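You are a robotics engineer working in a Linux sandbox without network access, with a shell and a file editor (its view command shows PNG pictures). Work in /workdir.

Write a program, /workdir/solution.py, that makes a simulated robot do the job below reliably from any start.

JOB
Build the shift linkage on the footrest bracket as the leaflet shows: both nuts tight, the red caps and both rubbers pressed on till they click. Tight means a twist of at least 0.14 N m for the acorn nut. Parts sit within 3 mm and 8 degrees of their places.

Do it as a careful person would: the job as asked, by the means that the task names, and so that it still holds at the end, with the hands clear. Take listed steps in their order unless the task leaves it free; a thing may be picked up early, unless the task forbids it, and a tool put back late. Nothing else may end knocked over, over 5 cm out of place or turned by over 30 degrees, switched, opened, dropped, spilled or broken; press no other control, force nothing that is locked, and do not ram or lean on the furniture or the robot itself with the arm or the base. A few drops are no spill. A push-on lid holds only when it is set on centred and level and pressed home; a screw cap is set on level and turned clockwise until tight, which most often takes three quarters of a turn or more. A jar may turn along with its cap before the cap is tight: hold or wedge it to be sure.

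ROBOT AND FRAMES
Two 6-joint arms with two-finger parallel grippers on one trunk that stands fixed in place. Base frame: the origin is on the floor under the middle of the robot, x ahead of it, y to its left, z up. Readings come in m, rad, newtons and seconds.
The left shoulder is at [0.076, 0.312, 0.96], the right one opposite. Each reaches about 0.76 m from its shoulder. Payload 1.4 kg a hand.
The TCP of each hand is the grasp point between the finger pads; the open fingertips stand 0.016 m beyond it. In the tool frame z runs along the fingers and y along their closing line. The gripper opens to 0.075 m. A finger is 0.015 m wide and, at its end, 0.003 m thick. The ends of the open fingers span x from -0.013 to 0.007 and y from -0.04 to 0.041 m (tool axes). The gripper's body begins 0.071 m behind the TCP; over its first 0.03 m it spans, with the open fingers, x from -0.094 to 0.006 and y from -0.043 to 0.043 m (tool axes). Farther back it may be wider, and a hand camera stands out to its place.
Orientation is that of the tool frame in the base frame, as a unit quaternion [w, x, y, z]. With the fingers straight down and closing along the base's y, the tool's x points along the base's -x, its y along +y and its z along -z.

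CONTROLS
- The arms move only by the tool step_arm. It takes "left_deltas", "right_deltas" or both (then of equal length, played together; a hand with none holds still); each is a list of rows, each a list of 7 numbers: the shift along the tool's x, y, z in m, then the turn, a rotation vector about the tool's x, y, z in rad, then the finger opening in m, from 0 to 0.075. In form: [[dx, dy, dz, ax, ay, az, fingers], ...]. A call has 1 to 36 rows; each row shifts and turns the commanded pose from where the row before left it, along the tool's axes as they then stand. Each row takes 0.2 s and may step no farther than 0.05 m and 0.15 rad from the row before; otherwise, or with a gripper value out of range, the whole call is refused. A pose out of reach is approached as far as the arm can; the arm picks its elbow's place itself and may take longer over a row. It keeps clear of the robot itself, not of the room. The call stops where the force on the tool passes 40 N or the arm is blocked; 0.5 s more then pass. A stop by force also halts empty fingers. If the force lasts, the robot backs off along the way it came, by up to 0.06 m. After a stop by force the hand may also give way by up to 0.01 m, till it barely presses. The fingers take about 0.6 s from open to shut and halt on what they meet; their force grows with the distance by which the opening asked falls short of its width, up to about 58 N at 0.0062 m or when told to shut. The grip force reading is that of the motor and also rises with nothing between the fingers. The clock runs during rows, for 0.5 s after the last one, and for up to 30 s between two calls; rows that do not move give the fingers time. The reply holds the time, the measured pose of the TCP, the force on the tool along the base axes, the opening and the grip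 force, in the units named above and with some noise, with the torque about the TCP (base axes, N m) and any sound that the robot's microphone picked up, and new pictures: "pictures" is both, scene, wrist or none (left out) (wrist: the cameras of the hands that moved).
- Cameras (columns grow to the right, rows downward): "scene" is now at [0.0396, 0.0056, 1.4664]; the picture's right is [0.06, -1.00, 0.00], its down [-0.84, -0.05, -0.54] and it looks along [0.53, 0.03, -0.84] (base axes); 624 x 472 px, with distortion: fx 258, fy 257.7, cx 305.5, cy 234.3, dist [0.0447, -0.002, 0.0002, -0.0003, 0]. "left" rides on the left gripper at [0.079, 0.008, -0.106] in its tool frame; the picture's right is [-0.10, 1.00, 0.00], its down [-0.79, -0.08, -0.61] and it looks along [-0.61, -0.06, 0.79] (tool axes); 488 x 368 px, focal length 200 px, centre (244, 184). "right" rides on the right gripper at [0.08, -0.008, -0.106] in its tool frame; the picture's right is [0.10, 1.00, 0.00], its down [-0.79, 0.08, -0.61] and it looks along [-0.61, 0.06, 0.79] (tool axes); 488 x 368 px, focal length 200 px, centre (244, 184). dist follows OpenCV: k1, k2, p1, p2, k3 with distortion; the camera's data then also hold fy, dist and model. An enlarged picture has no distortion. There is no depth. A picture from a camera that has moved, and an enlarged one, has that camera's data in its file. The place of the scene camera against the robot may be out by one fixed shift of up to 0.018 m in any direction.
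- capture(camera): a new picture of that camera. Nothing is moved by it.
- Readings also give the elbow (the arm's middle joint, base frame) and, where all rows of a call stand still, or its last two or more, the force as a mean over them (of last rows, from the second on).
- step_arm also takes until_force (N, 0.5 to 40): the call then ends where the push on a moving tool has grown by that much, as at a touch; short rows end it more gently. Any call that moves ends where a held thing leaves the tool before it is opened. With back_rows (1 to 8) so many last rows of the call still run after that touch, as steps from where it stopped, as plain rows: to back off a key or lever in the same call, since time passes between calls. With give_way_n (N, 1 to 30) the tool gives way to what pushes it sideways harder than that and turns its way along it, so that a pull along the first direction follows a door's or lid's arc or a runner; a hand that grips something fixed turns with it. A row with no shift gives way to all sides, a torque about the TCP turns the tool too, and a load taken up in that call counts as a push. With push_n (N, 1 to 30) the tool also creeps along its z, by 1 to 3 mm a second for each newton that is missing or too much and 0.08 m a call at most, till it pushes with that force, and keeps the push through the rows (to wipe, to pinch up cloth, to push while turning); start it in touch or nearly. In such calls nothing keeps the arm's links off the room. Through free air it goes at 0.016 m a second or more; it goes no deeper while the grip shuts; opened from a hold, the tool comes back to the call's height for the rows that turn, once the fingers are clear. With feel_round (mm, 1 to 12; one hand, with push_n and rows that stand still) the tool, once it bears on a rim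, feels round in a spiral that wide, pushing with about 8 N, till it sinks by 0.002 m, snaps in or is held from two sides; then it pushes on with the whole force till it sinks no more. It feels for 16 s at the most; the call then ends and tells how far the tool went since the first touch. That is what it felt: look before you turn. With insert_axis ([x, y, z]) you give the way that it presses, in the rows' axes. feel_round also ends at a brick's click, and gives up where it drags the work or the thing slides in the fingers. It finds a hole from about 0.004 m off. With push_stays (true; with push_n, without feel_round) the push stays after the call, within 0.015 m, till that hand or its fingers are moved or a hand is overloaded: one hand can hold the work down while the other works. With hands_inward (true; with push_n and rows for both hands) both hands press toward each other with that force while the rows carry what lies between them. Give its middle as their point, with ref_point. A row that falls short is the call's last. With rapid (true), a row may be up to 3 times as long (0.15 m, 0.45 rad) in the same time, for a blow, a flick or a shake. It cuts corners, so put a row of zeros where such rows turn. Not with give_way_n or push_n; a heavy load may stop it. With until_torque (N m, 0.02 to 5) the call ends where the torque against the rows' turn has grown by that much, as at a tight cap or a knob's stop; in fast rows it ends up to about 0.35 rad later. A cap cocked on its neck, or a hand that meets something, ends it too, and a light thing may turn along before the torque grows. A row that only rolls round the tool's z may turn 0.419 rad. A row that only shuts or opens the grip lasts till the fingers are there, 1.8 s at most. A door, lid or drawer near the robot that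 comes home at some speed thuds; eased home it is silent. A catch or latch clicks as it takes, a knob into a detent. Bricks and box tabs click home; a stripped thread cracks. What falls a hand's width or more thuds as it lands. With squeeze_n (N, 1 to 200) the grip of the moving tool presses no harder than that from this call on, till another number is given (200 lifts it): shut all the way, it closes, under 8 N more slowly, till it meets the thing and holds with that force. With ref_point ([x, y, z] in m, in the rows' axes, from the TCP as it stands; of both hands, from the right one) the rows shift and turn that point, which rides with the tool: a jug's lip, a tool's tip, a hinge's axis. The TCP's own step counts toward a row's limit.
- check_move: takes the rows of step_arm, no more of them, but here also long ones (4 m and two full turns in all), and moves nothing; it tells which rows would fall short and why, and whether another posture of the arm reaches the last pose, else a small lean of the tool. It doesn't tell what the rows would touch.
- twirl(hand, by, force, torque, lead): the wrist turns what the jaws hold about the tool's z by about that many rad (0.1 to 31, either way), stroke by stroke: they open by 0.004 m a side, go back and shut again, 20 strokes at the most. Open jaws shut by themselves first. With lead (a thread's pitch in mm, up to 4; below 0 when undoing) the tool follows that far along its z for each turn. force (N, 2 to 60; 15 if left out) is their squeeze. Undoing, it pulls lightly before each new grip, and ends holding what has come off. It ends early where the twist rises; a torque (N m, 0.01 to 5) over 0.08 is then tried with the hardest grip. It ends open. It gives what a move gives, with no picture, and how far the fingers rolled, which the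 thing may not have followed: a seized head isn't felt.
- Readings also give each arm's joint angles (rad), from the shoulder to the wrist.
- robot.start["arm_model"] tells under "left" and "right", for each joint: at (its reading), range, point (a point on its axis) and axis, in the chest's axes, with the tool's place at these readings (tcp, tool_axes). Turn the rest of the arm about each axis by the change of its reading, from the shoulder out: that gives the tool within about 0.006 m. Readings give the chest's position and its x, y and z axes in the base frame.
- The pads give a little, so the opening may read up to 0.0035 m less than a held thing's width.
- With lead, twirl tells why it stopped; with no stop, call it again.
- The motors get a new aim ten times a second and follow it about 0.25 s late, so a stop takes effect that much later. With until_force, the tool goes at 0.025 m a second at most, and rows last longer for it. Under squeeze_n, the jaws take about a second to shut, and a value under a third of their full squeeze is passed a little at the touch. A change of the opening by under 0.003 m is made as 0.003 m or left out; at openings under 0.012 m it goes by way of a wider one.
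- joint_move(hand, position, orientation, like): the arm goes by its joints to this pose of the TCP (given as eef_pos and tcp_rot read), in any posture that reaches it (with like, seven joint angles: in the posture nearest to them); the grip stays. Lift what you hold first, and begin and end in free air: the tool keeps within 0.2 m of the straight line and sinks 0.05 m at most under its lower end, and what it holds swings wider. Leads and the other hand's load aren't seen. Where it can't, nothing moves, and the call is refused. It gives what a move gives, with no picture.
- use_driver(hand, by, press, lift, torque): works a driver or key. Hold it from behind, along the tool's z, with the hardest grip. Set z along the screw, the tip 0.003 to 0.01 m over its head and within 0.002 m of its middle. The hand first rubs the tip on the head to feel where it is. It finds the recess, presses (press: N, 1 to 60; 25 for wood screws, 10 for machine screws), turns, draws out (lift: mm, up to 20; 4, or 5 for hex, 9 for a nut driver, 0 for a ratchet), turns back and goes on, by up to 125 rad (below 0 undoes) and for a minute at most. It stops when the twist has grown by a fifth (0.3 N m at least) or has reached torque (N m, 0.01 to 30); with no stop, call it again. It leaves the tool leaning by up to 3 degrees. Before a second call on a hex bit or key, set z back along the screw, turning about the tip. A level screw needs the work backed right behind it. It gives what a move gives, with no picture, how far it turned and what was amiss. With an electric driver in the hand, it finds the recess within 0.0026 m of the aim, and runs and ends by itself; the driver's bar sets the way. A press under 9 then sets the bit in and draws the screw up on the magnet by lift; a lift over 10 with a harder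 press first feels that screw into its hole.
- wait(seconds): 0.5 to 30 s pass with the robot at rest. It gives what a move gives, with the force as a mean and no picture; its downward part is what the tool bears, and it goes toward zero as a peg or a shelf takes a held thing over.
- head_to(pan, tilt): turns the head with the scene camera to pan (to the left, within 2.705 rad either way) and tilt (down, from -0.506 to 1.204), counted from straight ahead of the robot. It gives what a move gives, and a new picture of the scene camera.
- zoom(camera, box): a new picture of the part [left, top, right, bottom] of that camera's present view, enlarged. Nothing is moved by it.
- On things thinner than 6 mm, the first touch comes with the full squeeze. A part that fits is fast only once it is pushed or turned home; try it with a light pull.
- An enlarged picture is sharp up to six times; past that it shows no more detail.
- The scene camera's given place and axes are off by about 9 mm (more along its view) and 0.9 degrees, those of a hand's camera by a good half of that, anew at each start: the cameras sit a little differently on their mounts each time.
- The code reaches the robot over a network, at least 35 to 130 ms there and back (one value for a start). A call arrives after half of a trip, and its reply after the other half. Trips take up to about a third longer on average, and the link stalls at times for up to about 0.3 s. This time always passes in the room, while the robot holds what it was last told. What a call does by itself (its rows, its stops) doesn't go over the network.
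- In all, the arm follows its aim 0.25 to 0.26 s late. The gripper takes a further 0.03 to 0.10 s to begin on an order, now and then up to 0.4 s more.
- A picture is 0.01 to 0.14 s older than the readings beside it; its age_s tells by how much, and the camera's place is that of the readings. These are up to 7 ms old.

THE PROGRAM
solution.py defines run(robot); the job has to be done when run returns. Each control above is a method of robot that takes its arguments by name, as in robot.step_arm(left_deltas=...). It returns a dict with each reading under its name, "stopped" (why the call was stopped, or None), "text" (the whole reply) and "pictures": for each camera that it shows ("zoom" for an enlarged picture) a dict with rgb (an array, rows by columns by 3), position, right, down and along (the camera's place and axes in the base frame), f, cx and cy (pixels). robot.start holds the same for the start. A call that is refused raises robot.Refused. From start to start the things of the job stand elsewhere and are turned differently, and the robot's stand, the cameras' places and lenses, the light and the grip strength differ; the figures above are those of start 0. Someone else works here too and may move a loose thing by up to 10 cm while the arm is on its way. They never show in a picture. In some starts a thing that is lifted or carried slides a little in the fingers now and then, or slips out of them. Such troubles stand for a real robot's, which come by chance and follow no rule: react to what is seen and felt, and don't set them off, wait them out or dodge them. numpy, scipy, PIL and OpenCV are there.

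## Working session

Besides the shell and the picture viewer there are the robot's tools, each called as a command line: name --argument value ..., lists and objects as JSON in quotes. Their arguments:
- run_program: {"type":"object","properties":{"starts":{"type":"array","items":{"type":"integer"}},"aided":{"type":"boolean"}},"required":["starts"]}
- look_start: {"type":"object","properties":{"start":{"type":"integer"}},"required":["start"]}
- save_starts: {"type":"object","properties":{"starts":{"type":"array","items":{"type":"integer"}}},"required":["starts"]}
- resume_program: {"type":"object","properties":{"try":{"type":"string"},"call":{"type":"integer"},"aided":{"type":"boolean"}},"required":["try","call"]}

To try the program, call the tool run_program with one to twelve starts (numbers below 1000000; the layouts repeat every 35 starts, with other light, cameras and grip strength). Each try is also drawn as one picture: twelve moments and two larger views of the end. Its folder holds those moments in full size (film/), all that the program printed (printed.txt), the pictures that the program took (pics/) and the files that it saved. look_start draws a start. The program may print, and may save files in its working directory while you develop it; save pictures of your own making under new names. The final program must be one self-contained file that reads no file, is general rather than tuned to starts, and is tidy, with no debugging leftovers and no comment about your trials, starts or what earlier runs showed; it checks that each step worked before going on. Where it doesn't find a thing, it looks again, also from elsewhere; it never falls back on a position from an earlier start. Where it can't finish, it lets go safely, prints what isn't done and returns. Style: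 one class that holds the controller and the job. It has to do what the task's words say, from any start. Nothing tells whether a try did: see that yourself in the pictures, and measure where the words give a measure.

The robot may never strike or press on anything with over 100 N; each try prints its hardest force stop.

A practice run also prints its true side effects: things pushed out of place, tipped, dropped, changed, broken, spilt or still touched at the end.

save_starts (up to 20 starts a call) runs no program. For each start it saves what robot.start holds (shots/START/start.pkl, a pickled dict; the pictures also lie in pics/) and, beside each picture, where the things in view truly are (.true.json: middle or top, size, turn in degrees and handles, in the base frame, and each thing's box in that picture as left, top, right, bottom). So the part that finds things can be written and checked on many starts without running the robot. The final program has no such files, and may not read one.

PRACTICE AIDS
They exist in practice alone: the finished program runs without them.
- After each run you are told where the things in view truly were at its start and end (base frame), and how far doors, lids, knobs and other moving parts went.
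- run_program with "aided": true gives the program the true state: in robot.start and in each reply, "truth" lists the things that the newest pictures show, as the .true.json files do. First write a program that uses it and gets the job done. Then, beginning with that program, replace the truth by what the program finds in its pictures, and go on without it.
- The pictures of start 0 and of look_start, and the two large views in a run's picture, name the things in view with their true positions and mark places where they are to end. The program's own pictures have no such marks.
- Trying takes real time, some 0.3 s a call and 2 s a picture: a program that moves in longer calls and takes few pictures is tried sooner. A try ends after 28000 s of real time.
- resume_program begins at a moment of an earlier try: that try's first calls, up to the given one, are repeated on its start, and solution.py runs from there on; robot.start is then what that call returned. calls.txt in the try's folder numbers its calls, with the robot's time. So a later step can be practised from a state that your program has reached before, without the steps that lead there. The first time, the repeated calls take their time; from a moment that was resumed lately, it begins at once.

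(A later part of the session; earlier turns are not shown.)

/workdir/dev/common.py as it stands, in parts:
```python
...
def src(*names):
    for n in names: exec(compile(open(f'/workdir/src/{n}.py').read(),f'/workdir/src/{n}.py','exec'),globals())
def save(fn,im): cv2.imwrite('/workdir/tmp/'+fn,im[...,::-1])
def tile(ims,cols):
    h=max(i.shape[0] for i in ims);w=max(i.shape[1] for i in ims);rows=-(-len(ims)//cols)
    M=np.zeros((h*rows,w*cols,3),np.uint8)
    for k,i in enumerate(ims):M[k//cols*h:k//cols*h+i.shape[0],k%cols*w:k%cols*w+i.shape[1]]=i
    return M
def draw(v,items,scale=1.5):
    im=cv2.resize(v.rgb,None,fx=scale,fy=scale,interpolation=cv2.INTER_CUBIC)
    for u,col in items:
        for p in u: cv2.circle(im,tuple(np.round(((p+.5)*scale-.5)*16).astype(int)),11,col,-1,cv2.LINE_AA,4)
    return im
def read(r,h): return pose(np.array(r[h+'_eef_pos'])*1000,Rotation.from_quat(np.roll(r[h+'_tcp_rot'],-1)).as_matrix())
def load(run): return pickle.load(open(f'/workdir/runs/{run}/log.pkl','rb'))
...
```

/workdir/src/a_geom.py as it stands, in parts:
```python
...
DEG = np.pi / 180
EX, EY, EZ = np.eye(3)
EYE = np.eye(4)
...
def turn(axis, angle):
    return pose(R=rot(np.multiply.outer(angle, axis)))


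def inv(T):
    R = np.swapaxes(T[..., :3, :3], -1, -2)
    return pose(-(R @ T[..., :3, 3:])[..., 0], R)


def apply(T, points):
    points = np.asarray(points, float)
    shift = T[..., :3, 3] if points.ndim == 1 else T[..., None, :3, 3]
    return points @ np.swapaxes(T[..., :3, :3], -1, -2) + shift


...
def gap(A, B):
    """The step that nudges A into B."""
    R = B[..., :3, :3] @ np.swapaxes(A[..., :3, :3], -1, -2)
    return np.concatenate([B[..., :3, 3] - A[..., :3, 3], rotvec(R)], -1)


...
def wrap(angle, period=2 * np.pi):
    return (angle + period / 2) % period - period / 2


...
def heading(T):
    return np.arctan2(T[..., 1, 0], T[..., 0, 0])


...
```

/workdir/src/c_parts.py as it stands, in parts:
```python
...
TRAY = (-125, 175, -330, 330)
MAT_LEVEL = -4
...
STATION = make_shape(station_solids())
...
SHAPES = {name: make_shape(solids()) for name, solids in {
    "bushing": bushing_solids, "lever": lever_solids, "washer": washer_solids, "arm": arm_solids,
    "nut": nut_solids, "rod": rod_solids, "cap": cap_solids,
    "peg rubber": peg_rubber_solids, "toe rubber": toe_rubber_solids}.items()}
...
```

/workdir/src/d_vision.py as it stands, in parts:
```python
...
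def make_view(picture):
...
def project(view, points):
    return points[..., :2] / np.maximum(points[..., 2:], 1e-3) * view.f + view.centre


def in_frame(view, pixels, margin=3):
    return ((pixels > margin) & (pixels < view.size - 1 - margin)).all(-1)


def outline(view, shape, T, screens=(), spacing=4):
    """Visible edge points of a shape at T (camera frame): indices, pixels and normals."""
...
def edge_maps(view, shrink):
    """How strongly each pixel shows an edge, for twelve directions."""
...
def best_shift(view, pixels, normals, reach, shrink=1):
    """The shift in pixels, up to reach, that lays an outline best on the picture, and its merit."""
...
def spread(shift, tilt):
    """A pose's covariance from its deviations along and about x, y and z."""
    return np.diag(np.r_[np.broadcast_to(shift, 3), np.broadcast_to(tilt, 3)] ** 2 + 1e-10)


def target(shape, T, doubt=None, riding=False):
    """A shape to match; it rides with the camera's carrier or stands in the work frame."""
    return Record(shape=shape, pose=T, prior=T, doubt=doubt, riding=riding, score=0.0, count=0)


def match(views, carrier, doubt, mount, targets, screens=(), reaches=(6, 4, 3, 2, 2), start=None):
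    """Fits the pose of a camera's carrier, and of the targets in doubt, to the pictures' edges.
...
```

View /workdir/tmp/a.png

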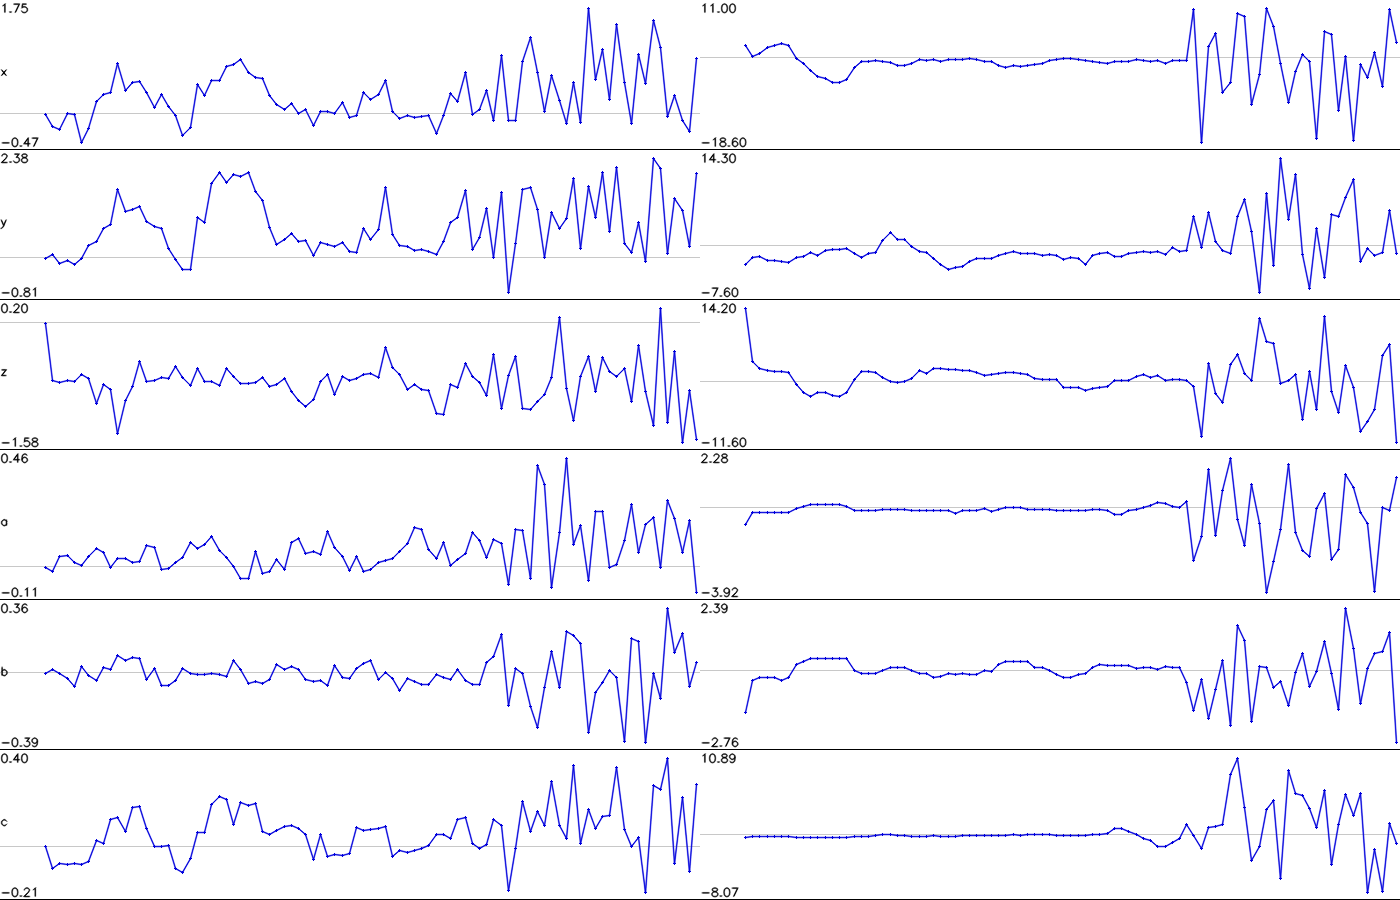

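```bash
cd /workdir/src && cat >> c_parts.py <<'EOF'
def rest(tip, width, yaws=None, period=None, lying=None, spots=((0, 0),)):
    """A way in which a part stands or lies, and how it is gripped then.

    lying is the part's pose on the level ground, period the turn after which it looks the same,
    tip the height of the fingertips, yaws the hand's headings in degrees (None for any).
    """
    return Record(tip=tip, width=width, period=period, spots=spots, pose=EYE if lying is None else lying,
                  yaws=np.array(range(0, 360, 15) if yaws is None else yaws) * DEG)


def on_side(axis_height, length):
    return pose([-length / 2, 0, axis_height]) @ turn(EY, np.pi / 2)


def both_ways(*yaws):
    return [yaw + half for yaw in yaws for half in (0, 180)]


RESTS = {
    "bushing": [rest(6, 17.6)],
    "lever": [rest(2.5, 35.7, both_ways(-55, -40, -25, -10, 5, 20, 35), 360)],
    "washer": [rest(-2.5, 27.6)],
    "arm": [rest(5, 31.7, both_ways(-45, -30, -15, 0, 15, 30, 45), 360)],
    "nut": [rest(2.5, 19, both_ways(0, 60, 120), 60)],
    "rod": [rest(-2.5, 6.2, both_ways(90), 180)],
    "cap": [rest(3, 14.9)],
    "peg rubber": [rest(5, 33, both_ways(0), 360, on_side(16.3, 87), [(12, 0), (24, 0), (0, 0)]), rest(58, 33)],
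    "toe rubber": [rest(2.5, 21, both_ways(0), 360, on_side(10.5, 43), [(3, 0), (9, 0)]), rest(22, 21)],
}


def ground_level(x, y):
    return 0 if TRAY[0] < x < TRAY[1] and TRAY[2] < y < TRAY[3] else MAT_LEVEL


EOF
cat >> e_find.py <<'EOF'
def plan_view(views, camera, area, scale=1.0):
    """The pictures of one camera joined into one that looks straight down on an area."""
    eye = camera[:3, 3]
    flat = pose(eye, np.diag([1.0, -1, -1]))
    size = (np.array([area[1] - area[0], area[3] - area[2]]) * scale).astype(int)
    view = Record(f=scale * eye[2], centre=np.array([eye[0] - area[0], area[3] - eye[1]]) * scale, size=size,
                  pose=flat, maps={}, tones=np.zeros((size[1], size[0], 3), np.float32))
    grid = np.dstack([*np.meshgrid(np.arange(size[0]), np.arange(size[1])), np.zeros(size[::-1])])
    rays = (grid - np.r_[view.centre, -view.f]) @ (inv(camera) @ flat)[:3, :3].T
    for source in views:
        pixels = project(source, rays).astype(np.float32)
        inside = in_frame(source, pixels) | (source is views[0])
        view.tones[inside] = cv2.remap(source.tones, pixels, None, cv2.INTER_LINEAR,
                                       borderMode=cv2.BORDER_REPLICATE)[inside]
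    return view


def silhouette(view, shape, T):
    mask = np.zeros(view.size[::-1], np.uint8)
    for s in shape.solids:
        cv2.fillConvexPoly(mask, cv2.convexHull(project(view, apply(T, s.corners)).round().astype(np.int32)), 1)
    return mask


def grown(image, radius):
    return cv2.dilate(image, cv2.getStructuringElement(cv2.MORPH_ELLIPSE, (2 * radius + 1,) * 2))


def blank(plan, shape, T):
    """Takes the edges of a known thing out of a plan view."""
    edge_maps(plan, 1)[:, grown(silhouette(plan, shape, inv(plan.pose) @ T), 2) > 0] = -0.02


def colour(plan, shape, T):
    """Log colour of a shape's inside, and of the ground round it."""
    mask = silhouette(plan, shape, inv(plan.pose) @ T)
    return [np.log(np.median(plan.tones[region > 0], axis=0) ** 2 / 256 - 7)
            for region in (mask, grown(mask, 8) - grown(mask, 3))]


def candidates(plan, kind, rests, area):
    """Likely places of a part in a plan view: (merit, rest, pose of its ground frame), best first."""
    shape, found = SHAPES[kind], []
    columns, rows = (np.linspace(a, b, 2 * int(np.ceil((b - a) / 215)) + 1) for a, b in (area[:2], area[2:]))
    reach = max(columns[1] - columns[0], rows[1] - rows[0]) * plan.f / plan.pose[2, 3]
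    for way in rests:
        radius = np.linalg.norm(apply(way.pose, shape.points)[:, :2], axis=1).max()
        yaws = [0] if way.period is None else np.linspace(0, way.period * DEG, int(way.period * radius / 250) + 3)[1:]
        for x in columns[1::2]:
            for y in rows[1::2]:
                for ground in pose([x, y, -1]) @ turn(EZ, yaws):
                    T = inv(plan.pose) @ ground @ way.pose
                    index, pixels, normals = outline(plan, shape, T, spacing=3 if radius < 30 else 5)
                    shift, merit = best_shift(plan, pixels, normals, reach)
                    depth = apply(T, shape.points[index])[:, 2].mean()
                    found.append((merit / len(index) ** 0.7, way, pose(np.r_[shift * [1, -1] * depth / plan.f, 0]) @ ground))
    return sorted(found, key=lambda item: -item[0])


def on_ground(camera, ground):
    """A ground frame moved along the line of sight to the level of the tray or the mat."""
    eye, spot = camera[:3, 3], ground[:3, 3]
    level = ground_level(*spot[:2])
    return pose(eye + (spot - eye) * (eye[2] - level) / (eye[2] - spot[2]), ground[:3, :3])


EOF
cat > ../dev/k9.py <<'EOF'
exec(open('/workdir/dev/common.py').read());src('c_parts','e_find')
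heads=pickle.load(open('/workdir/tmp/heads.pkl','rb'));ims=[]
NAMES={'lever':'shift lever','peg rubber':'large foot peg rubber','arm':'shift arm','toe rubber':'small toe rubber','bushing':'pivot bushing','cap':'rod retaining cap','nut':'acorn nut'}
AREA=(-165,235,-420,420);res=[]
for run in list(heads)[int(sys.argv[1])::2]:
    L=load(run);H=heads[run];C=H['head'];t0=time.time()
    V=[make_view(e[2]['pictures']['zoom']) for e in L if e[0]=='zoom' and e[1]['camera']=='scene']
    plan=plan_view(V,C,np.add(AREA,[-30,50,-40,40]))
    blank(plan,STATION,EYE);blank(plan,SHAPES['rod'],pose([120,-10,16]));blank(plan,SHAPES['washer'],pose([-75,255,14]))
    grey=np.log(np.median(plan.tones[tuple(project(plan,apply(inv(plan.pose),np.c_[np.full(40,-45),np.linspace(-120,120,40),np.full(40,13)])).astype(int).T[::-1])],0)**2/256-7)
    U=[]
    for kind in NAMES:
      for n in range(2 if kind in('cap','nut') else 1):
        tried=[]
        for merit,way,g in candidates(plan,kind,RESTS[kind],AREA):
            if any(way is w and np.abs(gap(g,g2)/[8,8,8,1,1,.5]).max()<1 for w,g2,*_ in tried):continue
            t=target(SHAPES[kind],on_ground(C,g)@way.pose,spread([5,5,.01],[1e-4,1e-4,.15]))
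            match(V[1:],C,spread(0,0),EYE,[t],reaches=(6,4,3,2));tried.append((way,g,t,merit))
            if len(tried)==5:break
        def err(t):
            mid=apply(t.pose,(t.shape.points.max(0)+t.shape.points.min(0))/2)+H['S']
            e=min([(np.array(x['centre'])*1000-mid,x['yaw']) for x in H['things'] if x['name']==NAMES[kind]],key=lambda e:np.linalg.norm(e[0]))
            a=np.arctan2(t.pose[1,2],t.pose[0,2])/DEG+90 if abs(t.pose[2,2])<.5 else heading(t.pose)/DEG-90
            return np.r_[e[0],wrap(a-e[1],60 if kind=='nut' else 360) if way.period else 0]
        tried.sort(key=lambda x:-x[2].score);way,g,t,merit=tried[0];a,b=colour(plan,t.shape,t.pose)
        res.append((kind,f"{run[-7:]} {kind:10s} err {err(t).round(1)} sc {np.array([x[2].score for x in tried])} merit {np.array([x[3] for x in tried])} d {np.array([np.linalg.norm(x[2].pose[:2,3]-t.pose[:2,3]) for x in tried[1:]]).astype(int)} col {a-grey} {(a-b).mean():.2f}"))
        blank(plan,t.shape,t.pose);U.append(outline(plan,t.shape,inv(plan.pose)@t.pose)[1])
    plan.rgb=np.clip(plan.tones**2/256,0,255).astype(np.uint8);ims.append(np.ascontiguousarray(np.rot90(draw(plan,[(np.vstack(U),(255,255,0))],1))))
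print(time.time()-t0);print('\n'.join(x[1] for x in sorted(res)));save(f'{"ab"[int(sys.argv[1])]}.png',tile(ims,2))
EOF
export OMP_NUM_THREADS=1 OPENBLAS_NUM_THREADS=1; python3 ../dev/k9.py 0 > ../tmp/o0 & python3 ../dev/k9.py 1 > ../tmp/o1; wait; cat ../tmp/o0
```

```text
9.911338329315186
_start1 arm        err [ 0.6 -1.4 -0.2  0.7] sc [0.67 0.49 0.46 0.38 0.29] merit [0.97 0.64 0.61 0.53 0.65] d [0 0 0 0] col [-1.42 -1.47 -1.52] -1.62
_start3 arm        err [ 0.7  0.9 -0.2 -0.7] sc [0.79 0.45 0.44 0.37 0.28] merit [1.26 0.78 0.72 0.64 0.69] d [0 0 0 0] col [-1.26 -1.32 -1.38] -1.69
_start5 arm        err [-0.3  0.3 -0.2  0.4] sc [0.78 0.51 0.44 0.42 0.4 ] merit [0.98 0.7  0.63 0.57 0.69] d [0 0 0 0] col [-0.81 -0.77 -0.72] -0.81
_start8 arm        err [-0.1 -2.  -0.2 -0.3] sc [0.73 0.47 0.41 0.36 0.33] merit [1.21 0.8  0.71 0.72 0.64] d [0 0 0 1] col [-1.   -1.03 -1.06] -1.23
start13 arm        err [ 0.2  0.2 -0.2  0.6] sc [0.74 0.56 0.42 0.42 0.39] merit [1.13 0.72 0.73 0.67 0.67] d [0 0 0 0] col [-1.4  -1.49 -1.56] -1.75
start15 arm        err [-0.7  3.5 -0.3 -1.1] sc [0.73 0.45 0.38 0.34 0.27] merit [1.05 0.7  0.68 0.69 0.56] d [0 0 0 0] col [-0.99 -0.98 -0.94] -1.08
_start1 bushing    err [-222.7  547.5    0.1    0. ] sc [0.47 0.34 0.23 0.21 0.19] merit [0.37 0.78 0.52 0.33 0.63] d [413 375 582 174] col [-0.72 -0.74 -0.94] -0.73
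_start3 bushing    err [-1.  -5.1  0.1  0. ] sc [0.9  0.37 0.23 0.2  0.19] merit [1.63 0.69 0.64 0.41 0.66] d [153 252 485 595] col [ 0.14 -0.27 -0.97] -0.35
_start5 bushing    err [-0.1 -0.3  0.1  0. ] sc [0.85 0.36 0.35 0.22 0.18] merit [1.41 0.78 0.71 0.59 0.56] d [157 602 201 651] col [-0.08 -0.34 -0.9 ] -0.42
_start8 bushing    err [-0.2  0.3  0.1  0. ] sc [0.98 0.39 0.23 0.22 0.14] merit [1.49 0.87 0.34 0.72 0.3 ] d [469 129 198 366] col [ 0.31 -0.02 -0.66] -0.38
start13 bushing    err [-0.1  0.1  0.1  0. ] sc [0.97 0.25 0.21 0.19 0.18] merit [1.38 0.35 0.49 0.32 0.71] d [393 271 136 462] col [ 0.34  0.07 -0.48] -0.08
start15 bushing    err [-0.9 -0.1  0.1  0. ] sc [0.97 0.25 0.24 0.22 0.2 ] merit [1.6  0.31 0.29 0.73 0.6 ] d [113 440 596 254] col [ 0.36  0.03 -0.56] 0.09
_start1 cap        err [ 0.1 -0.6  0.4  0. ] sc [0.73 0.7  0.54 0.43 0.24] merit [1.28 0.48 0.52 0.29 0.3 ] d [584 115 351 202] col [ 0.27 -0.5  -0.61] -0.36
_start1 cap        err [ 1.9 -3.   0.4  0. ] sc [0.79 0.73 0.54 0.43 0.24] merit [1.28 1.28 0.52 0.29 0.3 ] d [442 433 193 641] col [ 0.48 -0.38 -0.47] -0.37
_start3 cap        err [-1.3 -2.3  0.3  0. ] sc [0.74 0.58 0.56 0.26 0.21] merit [1.15 0.56 0.44 0.52 0.28] d [219 573 455 641] col [-0.17 -0.8  -0.92] -0.26
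_start3 cap        err [2.5 1.1 0.4 0. ] sc [0.76 0.74 0.58 0.26 0.21] merit [1.31 1.15 0.56 0.52 0.28] d [543 445 113 172] col [ 0.65 -0.14 -0.22] -0.38
_start5 cap        err [ 0.3 -0.3  0.4  0. ] sc [0.85 0.72 0.72 0.72 0.33] merit [1.29 1.19 0.52 0.54 0.29] d [580 235 496 608] col [ 0.66 -0.34 -0.46] -0.31
_start5 cap        err [1.1 0.7 0.4 0. ] sc [0.72 0.72 0.72 0.46 0.33] merit [1.19 0.52 0.54 0.26 0.29] d [467 173 319 278] col [ 0.36 -0.38 -0.55] -0.28
_start8 cap        err [ 0.1 -1.5  0.4  0. ] sc [0.75 0.73 0.72 0.29 0.24] merit [1.39 1.37 0.61 0.4  0.31] d [549 140 206 272] col [ 0.29 -0.38 -0.52] -0.33
_start8 cap        err [ 0.9 -5.   0.4  0. ] sc [0.73 0.72 0.36 0.29 0.24] merit [1.37 0.61 0.31 0.4  0.31] d [534 615 754 652] col [ 0.52 -0.22 -0.43] -0.23
start13 cap        err [ 1.  -0.4  0.4  0. ] sc [0.81 0.78 0.51 0.39 0.3 ] merit [1.33 1.21 0.53 0.35 0.29] d [456 460 214 592] col [ 0.61 -0.28 -0.39] -0.36
start13 cap        err [0.5 0.2 0.4 0. ] sc [0.78 0.51 0.51 0.39 0.3 ] merit [1.21 0.53 0.54 0.35 0.29] d [185 558 255 312] col [-0.12 -0.72 -0.82] -0.27
start15 cap        err [-6.  -0.8  0.3  0. ] sc [0.83 0.79 0.77 0.33 0.24] merit [1.17 0.55 1.41 0.3  0.34] d [202 573 191 290] col [ 0.33 -0.46 -0.69] -0.29
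start15 cap        err [193.7  33.5   0.4   0. ] sc [0.79 0.77 0.33 0.29 0.24] merit [0.55 1.41 0.3  0.35 0.34] d [562 304 308 149] col [-0.29 -0.29 -0.3 ] -0.07
_start1 lever      err [-0.5 -1.2  0.   0.4] sc [0.89 0.42 0.42 0.31 0.3 ] merit [1.34 0.67 0.73 0.58 0.57] d [0 0 0 0] col [0.22 0.21 0.19] 0.03
_start3 lever      err [-1.4 -2.9  0.   0.1] sc [0.72 0.43 0.34 0.33 0.31] merit [1.06 0.68 0.6  0.59 0.54] d [  0 490   0   0] col [0.14 0.08 0.02] 0.06
_start5 lever      err [ 0.3 -0.3  0.1 -0. ] sc [0.91 0.46 0.43 0.38 0.32] merit [1.43 0.76 0.73 0.65 0.64] d [0 0 0 0] col [0.08 0.09 0.1 ] -0.01
_start8 lever      err [ 0.2 -1.3  0.   0.5] sc [0.79 0.41 0.38 0.29 0.26] merit [1.12 0.69 0.63 0.54 0.53] d [0 0 0 0] col [0.29 0.24 0.16] 0.39
start13 lever      err [-0.4 -1.1  0.   0. ] sc [0.83 0.41 0.4  0.36 0.31] merit [1.24 0.63 0.67 0.54 0.53] d [0 0 0 0] col [0.25 0.23 0.19] 0.00
start15 lever      err [-3.9 -1.3  0.   0.3] sc [0.72 0.48 0.43 0.32 0.24] merit [1.28 0.7  0.71 0.62 0.6 ] d [0 0 0 0] col [0.14 0.1  0.03] 0.26
_start1 nut        err [ 2.1 -6.1 -0.4  0.1] sc [0.48 0.43 0.38 0.24 0.22] merit [0.58 0.41 0.36 0.31 0.3 ] d [  1 333 650 843] col [-0.34 -0.17 -0.39] -0.30
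_start1 nut        err [-0.8 -0.3 -0.4 -0.3] sc [0.68 0.48 0.43 0.38 0.32] merit [0.55 0.58 0.41 0.36 0.37] d [555 556 394   4] col [-0.17 -0.16 -0.14] -0.35
_start3 nut        err [ 1.4  1.6 -0.4 -0.4] sc [0.81 0.74 0.61 0.41 0.32] merit [0.66 0.57 0.47 0.51 0.51] d [498   0 498 177] col [-0.01  0.1   0.19] -0.37
_start3 nut        err [-0.3 -2.5 -0.4 -1.1] sc [0.74 0.41 0.32 0.31 0.14] merit [0.57 0.51 0.51 0.42 0.32] d [  1 333 333 315] col [-0.21 -0.18 -0.17] -0.32
_start5 nut        err [ 0.9 -0.3 -0.4 -5.8] sc [0.73 0.7  0.3  0.28 0.19] merit [0.63 0.71 0.31 0.31 0.31] d [  0 443 481 653] col [-0.17 -0.07  0.03] -0.37
_start5 nut        err [-0.1 -0.  -0.4  0.1] sc [0.77 0.73 0.7  0.61 0.28] merit [0.55 0.63 0.71 0.41 0.31] d [455 456   0 254] col [-0.19 -0.11 -0.08] -0.34
_start8 nut        err [ 0.5 -3.4 -0.4 -0.8] sc [0.79 0.39 0.32 0.25 0.24] merit [0.72 0.55 0.31 0.32 0.32] d [  5 547 660 595] col [-0.03  0.06  0.16] -0.36
_start8 nut        err [-0.1 -0.2 -0.4 -2.8] sc [0.81 0.79 0.47 0.39 0.24] merit [0.64 0.72 0.53 0.55 0.32] d [462   1 461 151] col [-0.19 -0.15 -0.13] -0.32
start13 nut        err [ 0.  -0.5 -0.4  0. ] sc [0.69 0.45 0.38 0.18 0.16] merit [0.54 0.38 0.32 0.35 0.3 ] d [  5 319 807 294] col [-0.29 -0.09 -0.29] -0.31
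start13 nut        err [-0.6 -0.2 -0.4 -1. ] sc [0.82 0.69 0.53 0.45 0.18] merit [0.65 0.54 0.5  0.38 0.35] d [541   2 546 322] col [-0.14 -0.08 -0.08] -0.37
start15 nut        err [-149.9  -35.1    3.6   28. ] sc [0.31 0.28 0.22 0.2  0.18] merit [0.42 0.36 0.39 0.56 0.31] d [318 130 131 683] col [0.7  0.62 0.52] 0.59
start15 nut        err [-5.8  6.6 -0.4  1.5] sc [0.74 0.68 0.34 0.31 0.28] merit [0.71 0.56 0.53 0.42 0.36] d [  0  54 150 388] col [-0.3  -0.17 -0.12] -0.39
_start1 peg rubber err [   4.2   -3.2   -0.3 -179.7] sc [0.4  0.39 0.27 0.14 0.11] merit [0.61 0.63 0.36 0.5  0.35] d [ 85  26 160 250] col [-0.76 -0.84 -0.96] -0.79
_start3 peg rubber err [ 2.6  2.3 -0.3 -0.1] sc [0.43 0.27 0.13 0.12 0.12] merit [0.41 0.38 0.31 0.31 0.32] d [ 86 218  79 255] col [-0.62 -0.67 -0.81] -0.81
_start5 peg rubber err [ 1.2 -1.1 -0.3 -0.2] sc [0.42 0.41 0.13 0.11 0.1 ] merit [0.72 0.75 0.4  0.38 0.37] d [ 85 790 792 202] col [-0.76 -0.8  -0.92] -0.80
_start8 peg rubber err [ 2.2 -5.4 -0.3 -0.1] sc [0.43 0.43 0.29 0.28 0.14] merit [0.56 0.5  0.3  0.33 0.34] d [ 85  31 114   9] col [-0.57 -0.63 -0.79] -0.83
start13 peg rubber err [ 0.4  0.1 -0.5  0. ] sc [0.57 0.25 0.22 0.16 0.14] merit [1.37 0.44 0.52 0.37 0.4 ] d [ 22  67 119 155] col [-0.83 -0.93 -1.12] -1.00
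start15 peg rubber err [-102.4 -352.7    3.7   13.3] sc [0.23 0.19 0.16 0.1  0.08] merit [0.35 0.32 0.36 0.34 0.37] d [259  46 420 412] col [0.73 0.61 0.43] 0.60
_start1 toe rubber err [ 239.  -525.3  -11.5    0. ] sc [0.3  0.24 0.2  0.16 0.07] merit [0.61 0.52 0.39 0.49 0.38] d [709  49 179 228] col [-0.02 -0.03 -0.49] -0.29
_start3 toe rubber err [-6.5  6.4 -0.5 -0.1] sc [0.42 0.39 0.24 0.15 0.08] merit [0.58 0.57 0.5  0.56 0.5 ] d [ 53 115  55  70] col [-0.51 -0.58 -0.68] -0.91
_start5 toe rubber err [  -1.2   -0.2   -0.5 -179.4] sc [0.56 0.51 0.23 0.21 0.19] merit [0.75 0.73 0.53 0.78 0.49] d [ 42 369   2 616] col [-0.73 -0.83 -0.95] -1.05
_start8 toe rubber err [   2.7   -2.6   -0.5 -179.7] sc [0.57 0.5  0.44 0.29 0.23] merit [0.68 0.67 0.51 0.65 0.63] d [ 40  12 415  63] col [-0.59 -0.68 -0.81] -1.07
start13 toe rubber err [ 0.8  0.4 -0.5  0.4] sc [0.6  0.53 0.35 0.28 0.27] merit [0.44 0.4  0.63 0.63 0.36] d [ 42 243 511 534] col [-0.69 -0.76 -0.88] -0.89
start15 toe rubber err [ -5.3   5.4  -0.5 179.5] sc [0.41 0.35 0.32 0.27 0.21] merit [0.7  0.86 0.8  0.67 0.61] d [ 42  10 443  11] col [-0.75 -0.84 -0.99] -1.08
```

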